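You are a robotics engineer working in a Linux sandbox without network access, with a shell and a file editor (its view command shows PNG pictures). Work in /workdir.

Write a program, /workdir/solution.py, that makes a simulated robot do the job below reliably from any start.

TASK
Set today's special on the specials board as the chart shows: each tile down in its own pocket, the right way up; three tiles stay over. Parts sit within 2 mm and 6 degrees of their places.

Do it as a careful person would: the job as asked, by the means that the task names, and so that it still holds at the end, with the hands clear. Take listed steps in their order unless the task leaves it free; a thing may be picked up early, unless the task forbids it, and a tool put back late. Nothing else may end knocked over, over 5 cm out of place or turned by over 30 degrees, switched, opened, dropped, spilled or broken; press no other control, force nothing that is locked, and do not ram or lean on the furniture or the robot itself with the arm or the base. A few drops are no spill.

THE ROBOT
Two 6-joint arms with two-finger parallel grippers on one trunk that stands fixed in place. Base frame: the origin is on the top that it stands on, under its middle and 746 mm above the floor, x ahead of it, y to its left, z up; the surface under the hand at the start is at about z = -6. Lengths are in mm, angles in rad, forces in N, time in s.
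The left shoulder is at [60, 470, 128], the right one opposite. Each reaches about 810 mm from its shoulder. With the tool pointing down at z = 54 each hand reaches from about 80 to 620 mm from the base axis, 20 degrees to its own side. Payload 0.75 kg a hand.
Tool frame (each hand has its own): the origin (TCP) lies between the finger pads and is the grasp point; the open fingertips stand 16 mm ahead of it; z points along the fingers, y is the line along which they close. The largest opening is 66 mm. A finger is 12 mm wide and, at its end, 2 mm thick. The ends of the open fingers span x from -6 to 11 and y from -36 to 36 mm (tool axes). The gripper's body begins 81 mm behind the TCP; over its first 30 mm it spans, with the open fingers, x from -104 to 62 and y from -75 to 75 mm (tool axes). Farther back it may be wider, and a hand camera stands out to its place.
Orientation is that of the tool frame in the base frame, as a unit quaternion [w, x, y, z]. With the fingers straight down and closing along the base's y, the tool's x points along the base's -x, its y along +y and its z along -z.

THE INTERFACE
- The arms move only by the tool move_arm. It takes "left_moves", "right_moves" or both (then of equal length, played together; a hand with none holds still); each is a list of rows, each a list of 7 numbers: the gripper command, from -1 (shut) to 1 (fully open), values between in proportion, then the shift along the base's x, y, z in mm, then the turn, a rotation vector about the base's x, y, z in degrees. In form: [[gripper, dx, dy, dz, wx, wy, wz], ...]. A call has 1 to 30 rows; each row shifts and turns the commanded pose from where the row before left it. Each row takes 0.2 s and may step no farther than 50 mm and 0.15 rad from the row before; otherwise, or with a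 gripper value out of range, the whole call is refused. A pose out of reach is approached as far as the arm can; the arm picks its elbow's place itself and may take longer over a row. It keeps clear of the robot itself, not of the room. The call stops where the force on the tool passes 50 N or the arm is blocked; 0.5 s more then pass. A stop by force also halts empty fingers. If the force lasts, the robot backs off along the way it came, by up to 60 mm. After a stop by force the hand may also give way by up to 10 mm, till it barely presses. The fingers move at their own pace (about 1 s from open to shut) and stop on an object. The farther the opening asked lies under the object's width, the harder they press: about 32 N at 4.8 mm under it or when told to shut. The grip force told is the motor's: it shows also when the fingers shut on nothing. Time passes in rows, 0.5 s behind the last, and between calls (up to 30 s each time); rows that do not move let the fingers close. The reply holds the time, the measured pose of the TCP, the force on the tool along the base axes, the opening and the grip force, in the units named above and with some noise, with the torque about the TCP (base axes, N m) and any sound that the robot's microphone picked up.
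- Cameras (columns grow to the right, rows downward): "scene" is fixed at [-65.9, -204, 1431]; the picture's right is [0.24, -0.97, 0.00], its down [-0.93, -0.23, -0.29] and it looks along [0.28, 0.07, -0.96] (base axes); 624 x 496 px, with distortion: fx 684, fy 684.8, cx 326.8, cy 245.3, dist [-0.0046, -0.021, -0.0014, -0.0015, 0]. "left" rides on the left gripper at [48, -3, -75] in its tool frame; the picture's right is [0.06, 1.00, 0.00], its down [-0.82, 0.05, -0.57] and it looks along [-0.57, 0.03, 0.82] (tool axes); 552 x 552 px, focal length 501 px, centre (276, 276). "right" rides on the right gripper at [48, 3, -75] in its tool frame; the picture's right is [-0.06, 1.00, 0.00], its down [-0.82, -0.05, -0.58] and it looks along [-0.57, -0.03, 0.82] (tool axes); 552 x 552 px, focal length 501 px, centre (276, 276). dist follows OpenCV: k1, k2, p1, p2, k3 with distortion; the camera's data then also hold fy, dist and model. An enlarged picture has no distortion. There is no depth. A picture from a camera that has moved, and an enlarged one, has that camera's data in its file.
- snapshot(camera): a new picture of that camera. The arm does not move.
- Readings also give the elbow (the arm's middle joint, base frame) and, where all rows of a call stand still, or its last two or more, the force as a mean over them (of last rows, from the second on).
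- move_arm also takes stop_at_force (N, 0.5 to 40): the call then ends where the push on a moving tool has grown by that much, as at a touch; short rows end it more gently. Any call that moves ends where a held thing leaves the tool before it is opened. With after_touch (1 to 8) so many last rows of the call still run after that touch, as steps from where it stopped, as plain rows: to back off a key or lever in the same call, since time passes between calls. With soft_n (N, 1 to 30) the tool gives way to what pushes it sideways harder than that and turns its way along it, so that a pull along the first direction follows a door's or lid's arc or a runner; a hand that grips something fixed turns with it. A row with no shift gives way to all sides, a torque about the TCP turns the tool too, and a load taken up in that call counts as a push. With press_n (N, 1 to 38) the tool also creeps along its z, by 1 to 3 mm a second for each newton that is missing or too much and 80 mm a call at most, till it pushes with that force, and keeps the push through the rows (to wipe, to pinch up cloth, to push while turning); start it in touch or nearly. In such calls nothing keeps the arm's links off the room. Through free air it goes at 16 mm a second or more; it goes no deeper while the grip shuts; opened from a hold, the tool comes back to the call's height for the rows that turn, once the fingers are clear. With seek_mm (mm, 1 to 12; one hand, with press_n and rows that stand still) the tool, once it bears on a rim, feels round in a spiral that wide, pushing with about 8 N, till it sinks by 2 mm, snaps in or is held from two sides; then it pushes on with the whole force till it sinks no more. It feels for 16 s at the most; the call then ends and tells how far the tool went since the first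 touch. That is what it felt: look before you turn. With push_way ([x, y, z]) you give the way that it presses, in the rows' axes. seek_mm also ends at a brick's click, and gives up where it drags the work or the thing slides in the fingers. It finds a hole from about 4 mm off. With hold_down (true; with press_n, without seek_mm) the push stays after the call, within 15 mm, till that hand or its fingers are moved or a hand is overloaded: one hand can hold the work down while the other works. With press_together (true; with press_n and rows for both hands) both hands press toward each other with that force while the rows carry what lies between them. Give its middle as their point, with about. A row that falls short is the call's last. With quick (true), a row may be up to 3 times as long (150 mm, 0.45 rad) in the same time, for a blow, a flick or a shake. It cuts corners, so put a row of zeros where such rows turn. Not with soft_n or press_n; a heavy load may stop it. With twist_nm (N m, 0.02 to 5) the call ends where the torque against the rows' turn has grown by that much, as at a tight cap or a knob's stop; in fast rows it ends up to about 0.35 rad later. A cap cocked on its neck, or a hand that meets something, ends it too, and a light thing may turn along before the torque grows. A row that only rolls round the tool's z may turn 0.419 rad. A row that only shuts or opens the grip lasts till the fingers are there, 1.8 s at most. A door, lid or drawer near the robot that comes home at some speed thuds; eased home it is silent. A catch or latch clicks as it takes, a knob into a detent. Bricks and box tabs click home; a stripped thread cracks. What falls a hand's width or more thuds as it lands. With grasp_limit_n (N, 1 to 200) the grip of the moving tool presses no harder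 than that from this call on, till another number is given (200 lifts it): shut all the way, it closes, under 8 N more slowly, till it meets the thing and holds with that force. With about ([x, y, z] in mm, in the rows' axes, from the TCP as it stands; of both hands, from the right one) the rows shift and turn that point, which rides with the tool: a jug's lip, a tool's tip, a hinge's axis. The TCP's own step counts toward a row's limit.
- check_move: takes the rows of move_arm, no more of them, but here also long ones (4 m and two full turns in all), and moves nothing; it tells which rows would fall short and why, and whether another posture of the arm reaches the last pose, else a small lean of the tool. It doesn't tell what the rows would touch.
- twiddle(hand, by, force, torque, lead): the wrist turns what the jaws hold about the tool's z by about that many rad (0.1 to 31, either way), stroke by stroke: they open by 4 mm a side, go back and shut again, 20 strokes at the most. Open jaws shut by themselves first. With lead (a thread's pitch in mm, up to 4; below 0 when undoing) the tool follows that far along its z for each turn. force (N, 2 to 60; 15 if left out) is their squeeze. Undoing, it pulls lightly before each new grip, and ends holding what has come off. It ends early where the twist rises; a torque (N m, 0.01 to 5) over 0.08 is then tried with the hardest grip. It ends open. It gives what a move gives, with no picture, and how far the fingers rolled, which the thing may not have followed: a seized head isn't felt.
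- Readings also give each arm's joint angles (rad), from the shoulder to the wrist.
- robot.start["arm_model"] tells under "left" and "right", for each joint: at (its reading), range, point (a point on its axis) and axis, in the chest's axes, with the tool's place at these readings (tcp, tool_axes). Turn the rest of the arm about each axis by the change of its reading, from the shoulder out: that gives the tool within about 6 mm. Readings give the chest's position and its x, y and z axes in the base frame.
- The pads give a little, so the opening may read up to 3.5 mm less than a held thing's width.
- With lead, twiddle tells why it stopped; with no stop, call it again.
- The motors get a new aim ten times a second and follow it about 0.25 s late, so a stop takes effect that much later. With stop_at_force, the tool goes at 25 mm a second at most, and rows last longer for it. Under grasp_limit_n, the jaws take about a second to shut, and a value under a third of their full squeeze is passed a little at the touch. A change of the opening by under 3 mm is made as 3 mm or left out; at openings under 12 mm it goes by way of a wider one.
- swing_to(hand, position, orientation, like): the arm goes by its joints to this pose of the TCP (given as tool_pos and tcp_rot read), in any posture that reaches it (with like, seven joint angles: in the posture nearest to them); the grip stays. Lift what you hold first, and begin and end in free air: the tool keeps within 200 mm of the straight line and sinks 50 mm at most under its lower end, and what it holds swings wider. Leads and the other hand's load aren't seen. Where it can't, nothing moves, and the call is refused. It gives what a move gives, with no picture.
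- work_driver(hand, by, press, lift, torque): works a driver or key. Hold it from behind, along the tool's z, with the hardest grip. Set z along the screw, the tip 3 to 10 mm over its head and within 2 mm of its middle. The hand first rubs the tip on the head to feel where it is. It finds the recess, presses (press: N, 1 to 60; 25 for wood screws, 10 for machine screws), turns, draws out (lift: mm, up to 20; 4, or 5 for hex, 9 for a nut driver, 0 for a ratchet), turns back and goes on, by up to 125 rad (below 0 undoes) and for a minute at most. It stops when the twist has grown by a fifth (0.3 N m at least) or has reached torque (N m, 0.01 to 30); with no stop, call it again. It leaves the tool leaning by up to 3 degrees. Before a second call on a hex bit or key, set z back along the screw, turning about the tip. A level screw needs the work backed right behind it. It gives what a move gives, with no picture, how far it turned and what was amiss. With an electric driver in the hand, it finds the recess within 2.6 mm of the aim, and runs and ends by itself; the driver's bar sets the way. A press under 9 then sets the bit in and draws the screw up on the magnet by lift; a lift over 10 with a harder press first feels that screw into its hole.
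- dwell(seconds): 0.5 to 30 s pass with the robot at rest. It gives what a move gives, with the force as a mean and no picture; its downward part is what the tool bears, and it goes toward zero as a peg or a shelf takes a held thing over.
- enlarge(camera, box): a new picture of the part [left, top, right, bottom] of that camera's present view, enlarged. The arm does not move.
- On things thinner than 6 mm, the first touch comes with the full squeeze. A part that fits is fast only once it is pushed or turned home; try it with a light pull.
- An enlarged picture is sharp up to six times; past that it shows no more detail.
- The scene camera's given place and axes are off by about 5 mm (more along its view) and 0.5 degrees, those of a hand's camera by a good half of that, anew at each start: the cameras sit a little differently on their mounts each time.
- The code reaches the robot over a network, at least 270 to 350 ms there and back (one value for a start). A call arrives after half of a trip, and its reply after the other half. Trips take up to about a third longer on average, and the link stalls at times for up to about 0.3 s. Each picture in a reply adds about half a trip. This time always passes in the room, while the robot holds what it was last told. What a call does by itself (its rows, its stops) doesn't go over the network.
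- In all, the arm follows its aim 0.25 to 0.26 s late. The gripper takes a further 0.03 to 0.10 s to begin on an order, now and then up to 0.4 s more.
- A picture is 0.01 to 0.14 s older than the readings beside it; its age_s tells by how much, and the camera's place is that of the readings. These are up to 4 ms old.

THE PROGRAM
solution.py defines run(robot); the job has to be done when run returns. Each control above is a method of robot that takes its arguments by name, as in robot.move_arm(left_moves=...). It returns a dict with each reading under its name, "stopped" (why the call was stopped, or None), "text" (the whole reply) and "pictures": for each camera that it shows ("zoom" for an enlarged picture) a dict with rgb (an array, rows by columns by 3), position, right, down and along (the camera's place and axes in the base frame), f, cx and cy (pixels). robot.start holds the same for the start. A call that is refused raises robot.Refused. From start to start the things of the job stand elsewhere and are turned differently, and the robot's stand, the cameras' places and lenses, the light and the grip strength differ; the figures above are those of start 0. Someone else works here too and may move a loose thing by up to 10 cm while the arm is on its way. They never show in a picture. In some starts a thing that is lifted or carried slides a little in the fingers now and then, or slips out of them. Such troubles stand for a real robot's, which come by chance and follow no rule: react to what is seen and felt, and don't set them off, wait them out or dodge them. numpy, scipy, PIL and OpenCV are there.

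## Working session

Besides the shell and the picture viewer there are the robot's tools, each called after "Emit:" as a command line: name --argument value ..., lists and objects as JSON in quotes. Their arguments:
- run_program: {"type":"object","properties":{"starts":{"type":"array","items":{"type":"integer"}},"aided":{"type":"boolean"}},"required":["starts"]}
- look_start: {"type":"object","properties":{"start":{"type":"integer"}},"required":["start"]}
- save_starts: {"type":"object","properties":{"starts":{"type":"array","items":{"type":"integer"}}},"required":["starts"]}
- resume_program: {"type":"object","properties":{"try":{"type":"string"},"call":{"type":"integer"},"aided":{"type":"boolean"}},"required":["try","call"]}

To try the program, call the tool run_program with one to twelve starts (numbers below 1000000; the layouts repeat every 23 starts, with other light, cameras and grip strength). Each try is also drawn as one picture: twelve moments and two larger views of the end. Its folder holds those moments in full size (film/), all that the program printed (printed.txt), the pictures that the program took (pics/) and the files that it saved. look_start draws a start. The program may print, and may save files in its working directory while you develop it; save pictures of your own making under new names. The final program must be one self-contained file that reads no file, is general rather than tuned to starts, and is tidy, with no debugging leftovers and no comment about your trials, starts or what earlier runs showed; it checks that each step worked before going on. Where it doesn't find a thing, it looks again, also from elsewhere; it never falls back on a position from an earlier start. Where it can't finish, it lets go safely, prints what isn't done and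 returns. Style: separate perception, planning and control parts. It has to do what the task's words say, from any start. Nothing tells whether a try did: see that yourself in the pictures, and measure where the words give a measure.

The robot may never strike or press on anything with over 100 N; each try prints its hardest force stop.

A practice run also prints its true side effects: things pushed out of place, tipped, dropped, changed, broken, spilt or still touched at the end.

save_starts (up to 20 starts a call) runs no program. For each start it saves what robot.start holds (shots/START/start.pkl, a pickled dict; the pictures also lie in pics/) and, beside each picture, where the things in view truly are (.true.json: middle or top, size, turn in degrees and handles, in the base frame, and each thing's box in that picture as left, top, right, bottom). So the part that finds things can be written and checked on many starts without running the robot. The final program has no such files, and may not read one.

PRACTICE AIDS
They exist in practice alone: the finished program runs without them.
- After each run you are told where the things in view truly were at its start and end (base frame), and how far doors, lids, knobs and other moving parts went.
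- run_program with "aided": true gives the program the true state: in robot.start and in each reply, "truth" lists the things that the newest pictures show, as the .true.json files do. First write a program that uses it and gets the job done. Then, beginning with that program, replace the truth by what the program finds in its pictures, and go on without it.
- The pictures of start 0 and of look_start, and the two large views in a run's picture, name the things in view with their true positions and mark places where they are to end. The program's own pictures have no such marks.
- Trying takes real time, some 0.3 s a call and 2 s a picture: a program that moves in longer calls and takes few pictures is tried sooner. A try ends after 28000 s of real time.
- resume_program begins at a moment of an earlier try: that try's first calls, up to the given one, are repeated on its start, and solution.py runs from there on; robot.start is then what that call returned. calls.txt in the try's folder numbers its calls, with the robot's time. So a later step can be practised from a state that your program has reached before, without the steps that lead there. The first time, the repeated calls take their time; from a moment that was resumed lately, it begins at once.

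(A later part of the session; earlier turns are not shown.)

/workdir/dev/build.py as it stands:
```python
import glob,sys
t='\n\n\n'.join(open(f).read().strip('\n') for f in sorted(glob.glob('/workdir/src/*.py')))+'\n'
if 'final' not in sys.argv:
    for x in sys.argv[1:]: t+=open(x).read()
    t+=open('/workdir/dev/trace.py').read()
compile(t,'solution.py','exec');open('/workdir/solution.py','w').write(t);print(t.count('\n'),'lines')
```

```bash
cd /workdir && diff -r src dev/src_025; python dev/build.py final && md5sum solution.py dev/solution_final_025.py && python dev/lint.py; wc -l solution.py
```

```text
2030 lines
69f4f8a67ec6abdf6cdfff811e20572f  solution.py
69f4f8a67ec6abdf6cdfff811e20572f  dev/solution_final_025.py
used once: ['run']
unused in rest {'self'}
2030 solution.py
```

Emit:
run_program --starts '[338412,797056,204071,110715,903250,383934,226316,787425,727741,755894,736460,606419]'

```text
start 338412: the program ran to its end; ended at 726 s after 520 calls; force stops 0; side effects: none; picture: runs/027_start338412/film.png
truly, at the start (base frame, mm): specials board middle [364.0, 52.0, 3.0], turned -94.0 degrees; letter tile middle [249.0, 506.0, 11.0], turned 138.0 degrees; letter tile middle [494.0, 382.0, 11.0], turned -97.0 degrees; letter tile middle [263.0, -165.0, 11.0], turned -11.0 degrees; letter tile middle [504.0, -248.0, 11.0], turned 177.0 degrees; letter tile middle [372.0, 302.0, 11.0], turned 35.0 degrees; letter tile middle [450.0, 254.0, 11.0], turned 22.0 degrees; letter tile middle [286.0, -300.0, 11.0], turned 35.0 degrees; letter tile middle [293.0, 356.0, 11.0], turned 116.0 degrees; letter tile middle [353.0, -252.0, 11.0], turned -94.0 degrees; price tile middle [239.0, -434.0, 1.0], turned 132.0 degrees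; price tile middle [431.0, -167.0, 11.0], turned -45.0 degrees; price tile middle [479.0, 448.0, 11.0], turned 22.0 degrees; price tile middle [400.0, 395.0, 11.0], turned -175.0 degrees; spare letter tile middle [359.0, -164.0, 11.0], turned -93.0 degrees; tile board middle [353.0, -252.0, -3.0], turned -94.0 degrees
truly, at the end (base frame, mm): specials board middle [364.0, 52.0, 3.0], turned -94.0 degrees; letter tile middle [413.0, 148.0, 16.0], turned -94.0 degrees; letter tile middle [410.0, 108.0, 16.0], turned -94.0 degrees; letter tile middle [407.0, 69.0, 16.0], turned -94.0 degrees; letter tile middle [404.0, 29.0, 16.0], turned -94.0 degrees; letter tile middle [401.0, -12.0, 16.0], turned -94.0 degrees; letter tile middle [348.0, 113.0, 16.0], turned -94.0 degrees; letter tile middle [352.0, 153.0, 16.0], turned -94.0 degrees; letter tile middle [399.0, -51.0, 16.0], turned -94.0 degrees; letter tile middle [342.0, 34.0, 16.0], turned -94.0 degrees; letter tile middle [339.0, -6.0, 16.0], turned -94.0 degrees; letter tile middle [337.0, -47.0, 16.0], turned -95.0 degrees; price tile middle [287.0, 118.0, 16.0], turned -94.0 degrees; price tile middle [283.0, 78.0, 16.0], turned -94.0 degrees; price tile middle [280.0, 37.0, 16.0], turned -94.0 degrees; price tile middle [277.0, -2.0, 16.0], turned -94.0 degrees
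The board is set as the chart shows.

start 797056: the program ran to its end; ended at 809 s after 568 calls; force stops 0; side effects: none; picture: runs/027_start797056/film.png
truly, at the start (base frame, mm): specials board middle [380.0, 26.0, 4.0], turned -94.0 degrees; letter tile middle [312.0, 507.0, 10.0], turned 13.0 degrees; letter tile middle [466.0, 390.0, 12.0], turned 137.0 degrees; letter tile middle [270.0, -198.0, 12.0], turned -15.0 degrees; letter tile middle [412.0, -279.0, 12.0], turned -20.0 degrees; letter tile middle [416.0, 236.0, 12.0], turned 174.0 degrees; letter tile middle [522.0, 285.0, 12.0], turned 49.0 degrees; letter tile middle [236.0, 333.0, 12.0], turned -62.0 degrees; letter tile middle [178.0, -311.0, 8.0], turned -23.0 degrees; letter tile middle [484.0, -425.0, 12.0], turned -75.0 degrees; letter tile middle [323.0, 303.0, 12.0], turned -85.0 degrees; letter tile middle [355.0, -290.0, 12.0], turned -98.0 degrees; price tile middle [269.0, -409.0, 12.0], turned 93.0 degrees; price tile middle [480.0, -266.0, 12.0], turned 5.0 degrees; price tile middle [517.0, 502.0, 12.0], turned -111.0 degrees; price tile middle [388.0, 365.0, 12.0], turned -169.0 degrees
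truly, at the end (base frame, mm): specials board middle [380.0, 26.0, 4.0], turned -94.0 degrees; letter tile middle [430.0, 123.0, 17.0], turned -94.0 degrees; letter tile middle [426.0, 84.0, 17.0], turned -94.0 degrees; letter tile middle [424.0, 43.0, 17.0], turned -95.0 degrees; letter tile middle [420.0, 3.0, 17.0], turned -94.0 degrees; letter tile middle [417.0, -36.0, 17.0], turned -94.0 degrees; letter tile middle [365.0, 87.0, 17.0], turned -94.0 degrees; letter tile middle [368.0, 127.0, 17.0], turned -94.0 degrees; letter tile middle [415.0, -77.0, 17.0], turned -94.0 degrees; letter tile middle [359.0, 7.0, 17.0], turned -94.0 degrees; letter tile middle [356.0, -33.0, 17.0], turned -94.0 degrees; letter tile middle [353.0, -72.0, 17.0], turned -94.0 degrees; price tile middle [304.0, 93.0, 17.0], turned -94.0 degrees; price tile middle [300.0, 53.0, 17.0], turned -94.0 degrees; price tile middle [297.0, 12.0, 17.0], turned -95.0 degrees; price tile middle [294.0, -27.0, 17.0], turned -94.0 degrees
The board is set as the chart shows.

start 204071: the program ran to its end; ended at 739 s after 520 calls; force stops 0; side effects: none; picture: runs/027_start204071/film.png
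truly, at the start (base frame, mm): specials board middle [388.0, 44.0, 3.0], turned -81.0 degrees; letter tile middle [464.0, 376.0, 11.0], turned -84.0 degrees; letter tile middle [327.0, -224.0, 11.0], turned -6.0 degrees; letter tile middle [574.0, -233.0, 11.0], turned -157.0 degrees; letter tile middle [457.0, 318.0, 11.0], turned 52.0 degrees; letter tile middle [189.0, 394.0, 11.0], turned -165.0 degrees; letter tile middle [287.0, -290.0, 11.0], turned -147.0 degrees; letter tile middle [516.0, -319.0, 11.0], turned 61.0 degrees; letter tile middle [210.0, 298.0, 11.0], turned 101.0 degrees; letter tile middle [424.0, -303.0, 11.0], turned -89.0 degrees; price tile middle [325.0, -438.0, 11.0], turned 132.0 degrees; price tile middle [517.0, -171.0, 11.0], turned -88.0 degrees; price tile middle [440.0, 496.0, 11.0], turned 168.0 degrees; price tile middle [331.0, 380.0, 11.0], turned -173.0 degrees; spare letter tile middle [422.0, -214.0, 11.0], turned -88.0 degrees; tile board middle [424.0, -303.0, -2.0], turned -89.0 degrees
truly, at the end (base frame, mm): specials board middle [388.0, 44.0, 3.0], turned -81.0 degrees; letter tile middle [415.0, 149.0, 16.0], turned -81.0 degrees; letter tile middle [440.0, -10.0, 16.0], turned -81.0 degrees; letter tile middle [427.0, 70.0, 16.0], turned -81.0 degrees; letter tile middle [433.0, 30.0, 16.0], turned -81.0 degrees; letter tile middle [420.0, 110.0, 16.0], turned -81.0 degrees; letter tile middle [360.0, 100.0, 16.0], turned -81.0 degrees; letter tile middle [353.0, 139.0, 16.0], turned -81.0 degrees; letter tile middle [445.0, -49.0, 16.0], turned -81.0 degrees; letter tile middle [372.0, 21.0, 16.0], turned -81.0 degrees; letter tile middle [378.0, -18.0, 16.0], turned -81.0 degrees; letter tile middle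 [384.0, -58.0, 16.0], turned -81.0 degrees; price tile middle [298.0, 90.0, 16.0], turned -81.0 degrees; price tile middle [304.0, 51.0, 16.0], turned -81.0 degrees; price tile middle [310.0, 11.0, 16.0], turned -81.0 degrees; price tile middle [316.0, -28.0, 16.0], turned -81.0 degrees
The board is set as the chart shows.

start 110715: the program ran to its end; ended at 840 s after 580 calls; force stops 0; side effects: none; picture: runs/027_start110715/film.png
truly, at the start (base frame, mm): specials board middle [382.0, -46.0, 1.0], turned -89.0 degrees; letter tile middle [462.0, 293.0, 9.0], turned -121.0 degrees; letter tile middle [276.0, -262.0, 9.0], turned -7.0 degrees; letter tile middle [447.0, -350.0, 9.0], turned 124.0 degrees; letter tile middle [316.0, 170.0, 9.0], turned 158.0 degrees; letter tile middle [452.0, 183.0, 9.0], turned 158.0 degrees; letter tile middle [179.0, -358.0, -1.0], turned 9.0 degrees; letter tile middle [416.0, -498.0, 5.0], turned 53.0 degrees; letter tile middle [161.0, 301.0, 8.0], turned -84.0 degrees; letter tile middle [372.0, -341.0, 9.0], turned -90.0 degrees; price tile middle [241.0, -490.0, 7.0], turned 126.0 degrees; price tile middle [469.0, -274.0, 9.0], turned 60.0 degrees; price tile middle [407.0, 411.0, 9.0], turned -53.0 degrees; price tile middle [327.0, 309.0, 9.0], turned -176.0 degrees; spare price tile middle [373.0, -429.0, 9.0], turned 85.0 degrees; tile board middle [372.0, -342.0, -4.0], turned -89.0 degrees
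truly, at the end (base frame, mm): specials board middle [383.0, -46.0, 1.0], turned -89.0 degrees; letter tile middle [422.0, 55.0, 14.0], turned -89.0 degrees; letter tile middle [426.0, -105.0, 14.0], turned -89.0 degrees; letter tile middle [424.0, -26.0, 14.0], turned -89.0 degrees; letter tile middle [424.0, -66.0, 14.0], turned -89.0 degrees; letter tile middle [423.0, 15.0, 14.0], turned -89.0 degrees; letter tile middle [362.0, 13.0, 14.0], turned -89.0 degrees; letter tile middle [361.0, 54.0, 14.0], turned -89.0 degrees; letter tile middle [427.0, -145.0, 14.0], turned -89.0 degrees; letter tile middle [363.0, -66.0, 14.0], turned -89.0 degrees; letter tile middle [363.0, -107.0, 14.0], turned -89.0 degrees; letter tile middle [364.0, -147.0, 14.0], turned -89.0 degrees; price tile middle [300.0, 13.0, 14.0], turned -89.0 degrees; price tile middle [301.0, -27.0, 14.0], turned -89.0 degrees; price tile middle [301.0, -68.0, 14.0], turned -88.0 degrees; price tile middle [301.0, -107.0, 14.0], turned -89.0 degrees
The board is set as the chart shows.

start 903250: the program ran to its end; ended at 703 s after 501 calls; force stops 0; side effects: none; picture: runs/027_start903250/film.png
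truly, at the start (base frame, mm): specials board middle [398.0, 22.0, 6.0], turned -95.0 degrees; letter tile middle [383.0, 393.0, 14.0], turned 86.0 degrees; letter tile middle [519.0, 308.0, 14.0], turned -110.0 degrees; letter tile middle [261.0, -212.0, 14.0], turned -17.0 degrees; letter tile middle [414.0, -334.0, 14.0], turned -140.0 degrees; letter tile middle [432.0, 219.0, 14.0], turned 136.0 degrees; letter tile middle [506.0, 211.0, 14.0], turned 48.0 degrees; letter tile middle [242.0, 365.0, 4.0], turned -120.0 degrees; letter tile middle [292.0, -278.0, 14.0], turned -21.0 degrees; letter tile middle [352.0, 249.0, 14.0], turned 73.0 degrees; letter tile middle [342.0, -307.0, 14.0], turned -100.0 degrees; price tile middle [148.0, -294.0, 4.0], turned 0.0 degrees; price tile middle [472.0, -206.0, 14.0], turned 89.0 degrees; price tile middle [567.0, 432.0, 14.0], turned 122.0 degrees; price tile middle [433.0, 347.0, 14.0], turned 178.0 degrees; spare letter tile middle [356.0, -220.0, 14.0], turned -98.0 degrees
truly, at the end (base frame, mm): specials board middle [398.0, 22.0, 6.0], turned -95.0 degrees; letter tile middle [448.0, 119.0, 19.0], turned -94.0 degrees; letter tile middle [445.0, 78.0, 19.0], turned -95.0 degrees; letter tile middle [441.0, 38.0, 19.0], turned -95.0 degrees; letter tile middle [438.0, -2.0, 19.0], turned -95.0 degrees; letter tile middle [436.0, -41.0, 19.0], turned -95.0 degrees; letter tile middle [382.0, 84.0, 19.0], turned -94.0 degrees; letter tile middle [386.0, 124.0, 19.0], turned -95.0 degrees; letter tile middle [432.0, -81.0, 19.0], turned -94.0 degrees; letter tile middle [377.0, 4.0, 19.0], turned -95.0 degrees; letter tile middle [373.0, -36.0, 19.0], turned -95.0 degrees; letter tile middle [370.0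, -76.0, 19.0], turned -95.0 degrees; price tile middle [321.0, 88.0, 19.0], turned -95.0 degrees; price tile middle [318.0, 49.0, 19.0], turned -94.0 degrees; price tile middle [315.0, 8.0, 19.0], turned -95.0 degrees; price tile middle [312.0, -31.0, 19.0], turned -94.0 degrees
The board is set as the chart shows.

start 383934: the program ran to its end; ended at 698 s after 512 calls; force stops 0; side effects: none; picture: runs/027_start383934/film.png
truly, at the start (base frame, mm): specials board middle [385.0, 40.0, 8.0], turned -101.0 degrees; letter tile middle [438.0, 521.0, 6.0], turned -164.0 degrees; letter tile middle [633.0, 392.0, 6.0], turned -75.0 degrees; letter tile middle [235.0, -218.0, 16.0], turned -8.0 degrees; letter tile middle [411.0, -323.0, 16.0], turned -105.0 degrees; letter tile middle [438.0, 245.0, 16.0], turned 122.0 degrees; letter tile middle [591.0, 301.0, 16.0], turned -142.0 degrees; letter tile middle [362.0, 415.0, 16.0], turned 39.0 degrees; letter tile middle [207.0, -281.0, 16.0], turned -73.0 degrees; letter tile middle [402.0, -436.0, 16.0], turned -21.0 degrees; letter tile middle [363.0, 261.0, 16.0], turned 71.0 degrees; letter tile middle [329.0, -299.0, 16.0], turned -91.0 degrees; price tile middle [208.0, -463.0, 6.0], turned -91.0 degrees; price tile middle [400.0, -232.0, 16.0], turned 35.0 degrees; price tile middle [516.0, 522.0, 6.0], turned -49.0 degrees; price tile middle [438.0, 354.0, 16.0], turned -178.0 degrees
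truly, at the end (base frame, mm): specials board middle [385.0, 40.0, 8.0], turned -101.0 degrees; letter tile middle [445.0, 130.0, 21.0], turned -101.0 degrees; letter tile middle [438.0, 91.0, 21.0], turned -101.0 degrees; letter tile middle [429.0, 52.0, 21.0], turned -100.0 degrees; letter tile middle [423.0, 13.0, 21.0], turned -101.0 degrees; letter tile middle [416.0, -27.0, 21.0], turned -100.0 degrees; letter tile middle [376.0, 102.0, 21.0], turned -100.0 degrees; letter tile middle [384.0, 142.0, 21.0], turned -101.0 degrees; letter tile middle [408.0, -67.0, 21.0], turned -100.0 degrees; letter tile middle [362.0, 24.0, 21.0], turned -100.0 degrees; letter tile middle [354.0, -16.0, 21.0], turned -101.0 degrees; letter tile middle [347.0, -55.0, 21.0], turned -101.0 degrees; price tile middle [315.0, 113.0, 21.0], turned -101.0 degrees; price tile middle [308.0, 75.0, 21.0], turned -101.0 degrees; price tile middle [300.0, 36.0, 21.0], turned -101.0 degrees; price tile middle [293.0, -3.0, 21.0], turned -101.0 degrees
The board is set as the chart shows.

start 226316: the program ran to its end; ended at 862 s after 621 calls; force stops 0; side effects: none; picture: runs/027_start226316/film.png
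truly, at the start (base frame, mm): specials board middle [399.0, 23.0, 1.0], turned -95.0 degrees; letter tile middle [294.0, 467.0, 9.0], turned -177.0 degrees; letter tile middle [558.0, 344.0, 6.0], turned -168.0 degrees; letter tile middle [260.0, -192.0, 9.0], turned -20.0 degrees; letter tile middle [466.0, -352.0, 9.0], turned -94.0 degrees; letter tile middle [417.0, 299.0, 9.0], turned 67.0 degrees; letter tile middle [509.0, 220.0, 4.0], turned -97.0 degrees; letter tile middle [265.0, 401.0, 9.0], turned -34.0 degrees; letter tile middle [209.0, -289.0, 9.0], turned -155.0 degrees; letter tile middle [427.0, -447.0, 9.0], turned -99.0 degrees; letter tile middle [332.0, 333.0, 9.0], turned -34.0 degrees; letter tile middle [335.0, -292.0, 9.0], turned -103.0 degrees; price tile middle [188.0, -360.0, 9.0], turned 139.0 degrees; price tile middle [447.0, -254.0, 9.0], turned -48.0 degrees; price tile middle [565.0, 481.0, 9.0], turned -161.0 degrees; price tile middle [395.0, 393.0, 9.0], turned -177.0 degrees
truly, at the end (base frame, mm): specials board middle [399.0, 23.0, 1.0], turned -95.0 degrees; letter tile middle [449.0, 120.0, 14.0], turned -95.0 degrees; letter tile middle [435.0, -40.0, 14.0], turned -95.0 degrees; letter tile middle [443.0, 40.0, 14.0], turned -95.0 degrees; letter tile middle [439.0, 0.0, 14.0], turned -95.0 degrees; letter tile middle [445.0, 80.0, 14.0], turned -95.0 degrees; letter tile middle [384.0, 85.0, 14.0], turned -94.0 degrees; letter tile middle [387.0, 125.0, 14.0], turned -95.0 degrees; letter tile middle [432.0, -79.0, 14.0], turned -95.0 degrees; letter tile middle [377.0, 5.0, 14.0], turned -95.0 degrees; letter tile middle [374.0, -34.0, 14.0], turned -95.0 degrees; letter tile middle [370.0, -74.0, 14.0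], turned -95.0 degrees; price tile middle [322.0, 90.0, 14.0], turned -95.0 degrees; price tile middle [318.0, 51.0, 14.0], turned -95.0 degrees; price tile middle [316.0, 11.0, 14.0], turned -95.0 degrees; price tile middle [311.0, -29.0, 14.0], turned -95.0 degrees
The board is set as the chart shows.

start 787425: the program ran to its end; ended at 692 s after 503 calls; force stops 0; side effects: none; picture: runs/027_start787425/film.png
truly, at the start (base frame, mm): specials board middle [384.0, -58.0, 2.0], turned -85.0 degrees; letter tile middle [245.0, 294.0, 10.0], turned 90.0 degrees; letter tile middle [461.0, 216.0, 10.0], turned 6.0 degrees; letter tile middle [306.0, -285.0, 10.0], turned -1.0 degrees; letter tile middle [499.0, -354.0, 10.0], turned 91.0 degrees; letter tile middle [322.0, 140.0, 10.0], turned -98.0 degrees; letter tile middle [385.0, 170.0, 10.0], turned 66.0 degrees; letter tile middle [161.0, 238.0, 10.0], turned -65.0 degrees; letter tile middle [247.0, -413.0, 7.0], turned -146.0 degrees; letter tile middle [575.0, -437.0, 10.0], turned -53.0 degrees; letter tile middle [188.0, 109.0, 10.0], turned -74.0 degrees; letter tile middle [410.0, -354.0, 10.0], turned -84.0 degrees; price tile middle [328.0, -536.0, 0.0], turned 21.0 degrees; price tile middle [474.0, -278.0, 10.0], turned -72.0 degrees; price tile middle [384.0, 404.0, 10.0], turned 39.0 degrees; price tile middle [310.0, 266.0, 10.0], turned -162.0 degrees
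truly, at the end (base frame, mm): specials board middle [384.0, -58.0, 2.0], turned -85.0 degrees; letter tile middle [418.0, 45.0, 15.0], turned -85.0 degrees; letter tile middle [431.0, -114.0, 15.0], turned -85.0 degrees; letter tile middle [424.0, -35.0, 15.0], turned -86.0 degrees; letter tile middle [428.0, -74.0, 15.0], turned -85.0 degrees; letter tile middle [421.0, 5.0, 15.0], turned -85.0 degrees; letter tile middle [359.0, 0.0, 15.0], turned -85.0 degrees; letter tile middle [356.0, 40.0, 15.0], turned -85.0 degrees; letter tile middle [434.0, -154.0, 15.0], turned -86.0 degrees; letter tile middle [365.0, -79.0, 15.0], turned -85.0 degrees; letter tile middle [369.0, -119.0, 15.0], turned -85.0 degrees; letter tile middle [373.0, -159.0, 15.0], turned -85.0 degrees; price tile middle [298.0, -5.0, 15.0], turned -85.0 degrees; price tile middle [300.0, -44.0, 15.0], turned -86.0 degrees; price tile middle [305.0, -85.0, 15.0], turned -85.0 degrees; price tile middle [308.0, -124.0, 15.0], turned -85.0 degrees
The board is set as the chart shows.

start 727741: the program ran to its end; ended at 800 s after 540 calls; force stops 0; side effects: none; picture: runs/027_start727741/film.png
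truly, at the start (base frame, mm): specials board middle [419.0, -23.0, 7.0], turned -93.0 degrees; letter tile middle [297.0, 355.0, 15.0], turned -54.0 degrees; letter tile middle [573.0, 295.0, 11.0], turned 39.0 degrees; letter tile middle [239.0, -303.0, 15.0], turned 1.0 degrees; letter tile middle [464.0, -359.0, 15.0], turned -141.0 degrees; letter tile middle [396.0, 159.0, 15.0], turned -168.0 degrees; letter tile middle [459.0, 171.0, 15.0], turned -7.0 degrees; letter tile middle [269.0, 288.0, 15.0], turned 103.0 degrees; letter tile middle [251.0, -381.0, 15.0], turned 99.0 degrees; letter tile middle [415.0, -515.0, 11.0], turned -70.0 degrees; letter tile middle [330.0, 196.0, 15.0], turned -151.0 degrees; letter tile middle [345.0, -369.0, 15.0], turned -82.0 degrees; price tile middle [237.0, -504.0, 15.0], turned 165.0 degrees; price tile middle [564.0, -329.0, 5.0], turned 163.0 degrees; price tile middle [537.0, 367.0, 15.0], turned -47.0 degrees; price tile middle [395.0, 282.0, 15.0], turned -176.0 degrees
truly, at the end (base frame, mm): specials board middle [420.0, -23.0, 7.0], turned -92.0 degrees; letter tile middle [466.0, 75.0, 20.0], turned -93.0 degrees; letter tile middle [459.0, -84.0, 20.0], turned -92.0 degrees; letter tile middle [463.0, -4.0, 20.0], turned -92.0 degrees; letter tile middle [461.0, -44.0, 20.0], turned -92.0 degrees; letter tile middle [464.0, 35.0, 20.0], turned -93.0 degrees; letter tile middle [402.0, 38.0, 20.0], turned -93.0 degrees; letter tile middle [404.0, 77.0, 20.0], turned -92.0 degrees; letter tile middle [458.0, -125.0, 20.0], turned -93.0 degrees; letter tile middle [399.0, -42.0, 20.0], turned -92.0 degrees; letter tile middle [397.0, -81.0, 20.0], turned -92.0 degrees; letter tile middle [395.0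, -122.0, 20.0], turned -93.0 degrees; price tile middle [341.0, 41.0, 20.0], turned -92.0 degrees; price tile middle [338.0, 1.0, 20.0], turned -92.0 degrees; price tile middle [336.0, -39.0, 20.0], turned -92.0 degrees; price tile middle [335.0, -80.0, 20.0], turned -92.0 degrees
The board is set as the chart shows.

start 755894: the program ran to its end; ended at 837 s after 569 calls; force stops 0; side effects: none; picture: runs/027_start755894/film.png
truly, at the start (base frame, mm): specials board middle [380.0, -12.0, 1.0], turned -97.0 degrees; letter tile middle [256.0, 397.0, 9.0], turned -47.0 degrees; letter tile middle [271.0, -240.0, 9.0], turned -8.0 degrees; letter tile middle [445.0, -303.0, 9.0], turned 115.0 degrees; letter tile middle [357.0, 245.0, 9.0], turned -148.0 degrees; letter tile middle [554.0, 266.0, -1.0], turned 147.0 degrees; letter tile middle [292.0, 313.0, 9.0], turned 107.0 degrees; letter tile middle [303.0, -322.0, 9.0], turned -175.0 degrees; letter tile middle [406.0, -512.0, -1.0], turned 53.0 degrees; letter tile middle [289.0, 220.0, 9.0], turned -86.0 degrees; letter tile middle [366.0, -322.0, 9.0], turned -91.0 degrees; price tile middle [338.0, -480.0, 4.0], turned 148.0 degrees; price tile middle [544.0, -271.0, 4.0], turned -94.0 degrees; price tile middle [504.0, 401.0, 9.0], turned 63.0 degrees; price tile middle [361.0, 310.0, 9.0], turned -176.0 degrees; spare letter tile middle [366.0, -233.0, 9.0], turned -89.0 degrees
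truly, at the end (base frame, mm): specials board middle [380.0, -12.0, 1.0], turned -97.0 degrees; letter tile middle [434.0, 83.0, 14.0], turned -97.0 degrees; letter tile middle [430.0, 43.0, 14.0], turned -97.0 degrees; letter tile middle [424.0, 3.0, 14.0], turned -97.0 degrees; letter tile middle [419.0, -38.0, 14.0], turned -97.0 degrees; letter tile middle [414.0, -77.0, 14.0], turned -97.0 degrees; letter tile middle [368.0, 50.0, 14.0], turned -97.0 degrees; letter tile middle [373.0, 90.0, 14.0], turned -97.0 degrees; letter tile middle [410.0, -117.0, 14.0], turned -97.0 degrees; letter tile middle [359.0, -29.0, 14.0], turned -97.0 degrees; letter tile middle [353.0, -69.0, 14.0], turned -97.0 degrees; letter tile middle [348.0, -109.0, 14.0], turned -97.0 degrees; price tile middle [306.0, 58.0, 14.0], turned -97.0 degrees; price tile middle [301.0, 17.0, 14.0], turned -97.0 degrees; price tile middle [296.0, -21.0, 14.0], turned -97.0 degrees; price tile middle [292.0, -61.0, 14.0], turned -97.0 degrees
The board is set as the chart shows.

start 736460: the program ran to its end; ended at 745 s after 534 calls; force stops 0; side effects: none; picture: runs/027_start736460/film.png
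truly, at the start (base frame, mm): specials board middle [370.0, -24.0, 4.0], turned -88.0 degrees; letter tile middle [449.0, 288.0, 12.0], turned -94.0 degrees; letter tile middle [294.0, -235.0, 12.0], turned -6.0 degrees; letter tile middle [531.0, -346.0, 12.0], turned -26.0 degrees; letter tile middle [322.0, 178.0, 12.0], turned -128.0 degrees; letter tile middle [415.0, 201.0, 12.0], turned 35.0 degrees; letter tile middle [177.0, 252.0, 8.0], turned 30.0 degrees; letter tile middle [300.0, -329.0, 12.0], turned -98.0 degrees; letter tile middle [578.0, -434.0, 8.0], turned 57.0 degrees; letter tile middle [194.0, 145.0, 8.0], turned 65.0 degrees; letter tile middle [392.0, -313.0, 12.0], turned -89.0 degrees; price tile middle [312.0, -501.0, 2.0], turned 32.0 degrees; price tile middle [538.0, -267.0, 12.0], turned -29.0 degrees; price tile middle [454.0, 353.0, 12.0], turned -78.0 degrees; price tile middle [354.0, 297.0, 12.0], turned -172.0 degrees; spare letter tile middle [389.0, -225.0, 12.0], turned -87.0 degrees
truly, at the end (base frame, mm): specials board middle [370.0, -24.0, 4.0], turned -88.0 degrees; letter tile middle [409.0, 78.0, 17.0], turned -88.0 degrees; letter tile middle [410.0, 38.0, 17.0], turned -88.0 degrees; letter tile middle [411.0, -2.0, 17.0], turned -88.0 degrees; letter tile middle [412.0, -42.0, 17.0], turned -88.0 degrees; letter tile middle [414.0, -82.0, 17.0], turned -88.0 degrees; letter tile middle [348.0, 36.0, 17.0], turned -88.0 degrees; letter tile middle [346.0, 76.0, 17.0], turned -88.0 degrees; letter tile middle [415.0, -122.0, 17.0], turned -88.0 degrees; letter tile middle [351.0, -44.0, 17.0], turned -88.0 degrees; letter tile middle [352.0, -84.0, 17.0], turned -88.0 degrees; letter tile middle [353.0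, -124.0, 17.0], turned -88.0 degrees; price tile middle [286.0, 34.0, 17.0], turned -88.0 degrees; price tile middle [288.0, -6.0, 17.0], turned -88.0 degrees; price tile middle [288.0, -46.0, 17.0], turned -88.0 degrees; price tile middle [290.0, -86.0, 17.0], turned -88.0 degrees
The board is set as the chart shows.

start 606419: the program ran to its end; ended at 723 s after 520 calls; force stops 0; side effects: none; picture: runs/027_start606419/film.png
truly, at the start (base frame, mm): specials board middle [372.0, 24.0, 1.0], turned -102.0 degrees; letter tile middle [509.0, 377.0, 9.0], turned 79.0 degrees; letter tile middle [253.0, -203.0, 9.0], turned -15.0 degrees; letter tile middle [439.0, -325.0, 9.0], turned 155.0 degrees; letter tile middle [391.0, 274.0, 9.0], turned 6.0 degrees; letter tile middle [559.0, 269.0, 9.0], turned 173.0 degrees; letter tile middle [282.0, 357.0, 9.0], turned -101.0 degrees; letter tile middle [217.0, -284.0, 9.0], turned -93.0 degrees; letter tile middle [421.0, -393.0, 9.0], turned 85.0 degrees; letter tile middle [330.0, 287.0, 9.0], turned 128.0 degrees; letter tile middle [337.0, -295.0, 9.0], turned -98.0 degrees; price tile middle [147.0, -298.0, -1.0], turned -96.0 degrees; price tile middle [445.0, -182.0, 9.0], turned -98.0 degrees; price tile middle [575.0, 491.0, -1.0], turned 150.0 degrees; price tile middle [411.0, 343.0, 9.0], turned -178.0 degrees; spare letter tile middle [348.0, -207.0, 9.0], turned -96.0 degrees
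truly, at the end (base frame, mm): specials board middle [370.0, 25.0, 1.0], turned -101.0 degrees; letter tile middle [432.0, 116.0, 14.0], turned -101.0 degrees; letter tile middle [400.0, -42.0, 14.0], turned -102.0 degrees; letter tile middle [416.0, 37.0, 14.0], turned -100.0 degrees; letter tile middle [408.0, -3.0, 14.0], turned -101.0 degrees; letter tile middle [423.0, 76.0, 14.0], turned -101.0 degrees; letter tile middle [363.0, 88.0, 14.0], turned -101.0 degrees; letter tile middle [370.0, 127.0, 14.0], turned -101.0 degrees; letter tile middle [392.0, -81.0, 14.0], turned -101.0 degrees; letter tile middle [347.0, 9.0, 14.0], turned -101.0 degrees; letter tile middle [340.0, -30.0, 14.0], turned -101.0 degrees; letter tile middle [331.0, -69.0, 14.0], turned -101.0 degrees; price tile middle [301.0, 101.0, 14.0], turned -101.0 degrees; price tile middle [293.0, 61.0, 14.0], turned -101.0 degrees; price tile middle [286.0, 21.0, 14.0], turned -102.0 degrees; price tile middle [279.0, -18.0, 14.0], turned -101.0 degrees
The board is set as the chart shows.
```

```bash
cd /workdir; cat dev/ends.py; python dev/ends.py 027; ls runs/027_start338412; cat runs/027_*/printed.txt
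```

```text
exec(open('/workdir/dev/lib.py').read())
ims=[]
for d in sorted(glob.glob(f'/workdir/runs/{sys.argv[1]}_*')):
    F=[f for n,f in sorted((int(f.split('/')[-1].split('_')[0]),f) for f in glob.glob(d+'/pics/*.png'))]
    i=max(k for k,f in enumerate(F) if 'zoom' in f);print(d[-12:],len(F),'pics; after last zoom',len(F)-1-i)
    im=cv2.resize(cv2.imread(F[i])[:,:,::-1],(400,400),interpolation=cv2.INTER_AREA);cv2.putText(im,d.split('start')[1],(5,25),0,.8,(255,255,0),2);ims.append(im)
sheet(ims,'a.png',4,.85)
_start110715 141 pics; after last zoom 0
_start204071 139 pics; after last zoom 0
_start226316 147 pics; after last zoom 0
_start338412 140 pics; after last zoom 0
_start383934 139 pics; after last zoom 0
_start606419 138 pics; after last zoom 0
_start727741 137 pics; after last zoom 0
_start736460 141 pics; after last zoom 0
_start755894 148 pics; after last zoom 0
_start787425 137 pics; after last zoom 0
_start797056 146 pics; after last zoom 0
_start903250 135 pics; after last zoom 0
calls.txt
film
film.png
pics
printed.txt
solution.py
The board is set as the chart shows.
The board is set as the chart shows.
The board is set as the chart shows.
The board is set as the chart shows.
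The board is set as the chart shows.
The board is set as the chart shows.
The board is set as the chart shows.
The board is set as the chart shows.
The board is set as the chart shows.
The board is set as the chart shows.
The board is set as the chart shows.
The board is set as the chart shows.
```

View /workdir/view/a.png

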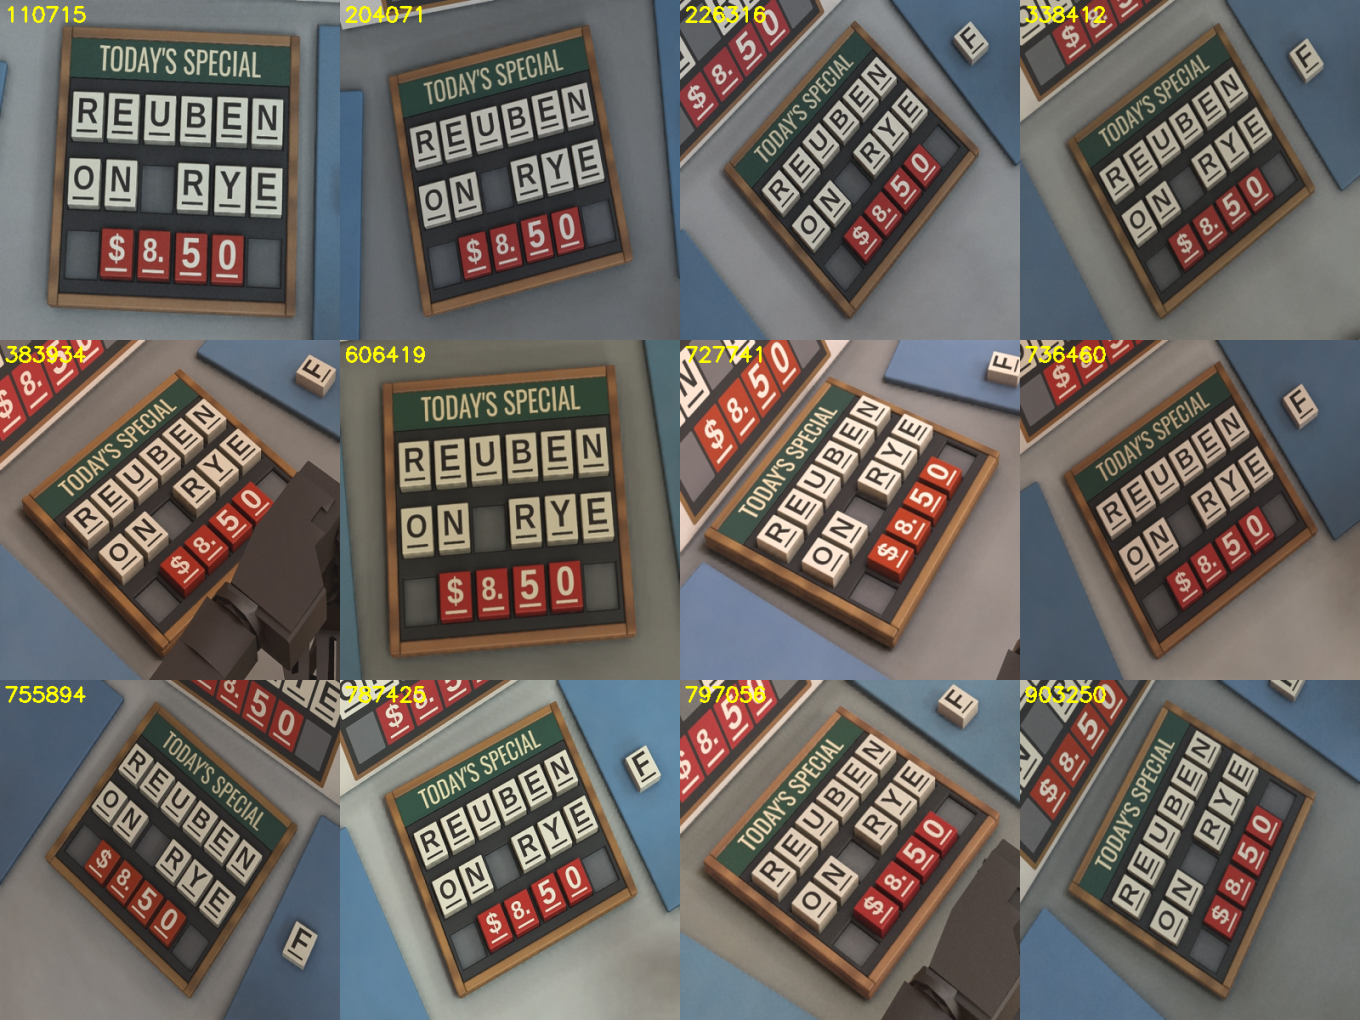

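View /workdir/runs/027_start226316/film.png

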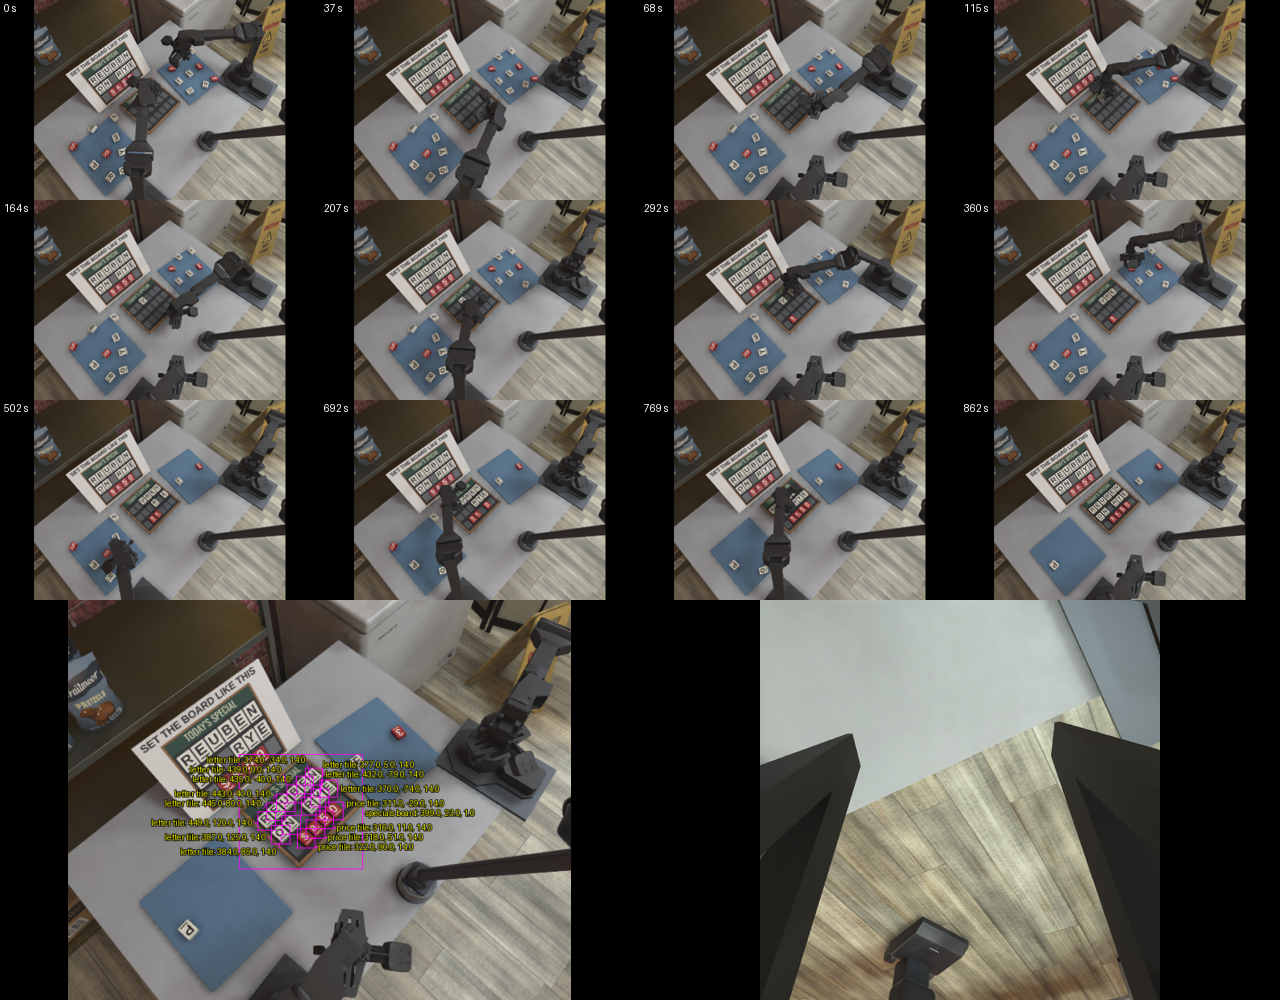

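```bash
cd /workdir && md5sum solution.py runs/027_start338412/solution.py runs/025_start*/solution.py | awk '{print $1}' | sort | uniq -c; grep -nEi "open\(|pickle|truth|imread|imwrite|np\.load|np\.save|TODO|debug|trial|earlier run|start [0-9]|sleep" solution.py; grep -n "print(" solution.py; sed -n 1,40p solution.py; head -12 runs/027_start226316/calls.txt | cut -c1-220; grep -liE "thud|left the|leaves|slip|blocked" runs/02[57]_*/calls.txt; cat runs/025_*/printed.txt | sort | uniq -c
```

```text
     14 69f4f8a67ec6abdf6cdfff811e20572f
2023:            print(f"Stopped: {trouble}.")
2025:        print("Not done: no tile is set.")
2028:        print(f"Not done: {', '.join(names)}.")
2030:        print("The board is set as the chart shows.")
"""Sets the tiles on the specials board as the chart shows.

Perception reads the chart and finds the board, the tiles and the fingertips in pictures.
Planning holds a self-calibrating model of each arm and chooses grasps and hand-overs.
Control moves the arms against their friction and checks every step.

Lengths are in mm and angles in rad. A pose is a 4 x 4 matrix. The frames of the board and of a
tile lie in the middle of the top face: x to the reader's right, y to the top of the text, z out.
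"""
import bisect
import itertools
from collections import Counter
from contextlib import suppress
from dataclasses import dataclass, replace

import cv2
import numpy as np
from scipy.optimize import least_squares, linear_sum_assignment
from scipy.spatial.transform import Rotation

# ======================================================================================
# Geometry
# ======================================================================================

UP = np.array([0.0, 0.0, 1.0])


def turn(vector):
    return cv2.Rodrigues(np.asarray(vector, float))[0]


def turn_vector(matrix):
    return Rotation.from_matrix(matrix).as_rotvec()


def nearest_turn(matrix):
    return Rotation.from_matrix(matrix).as_matrix()


def wrapped(angle):
1 6.7 s move_arm
2 8.3 s move_arm
3 15.2 s move_arm
4 15.5 s snapshot
5 19.8 s move_arm
6 20.1 s snapshot
7 23.1 s move_arm
8 23.4 s snapshot
9 26.8 s move_arm
10 27.1 s snapshot
11 30.1 s move_arm
12 30.4 s snapshot
     12 The board is set as the chart shows.
```

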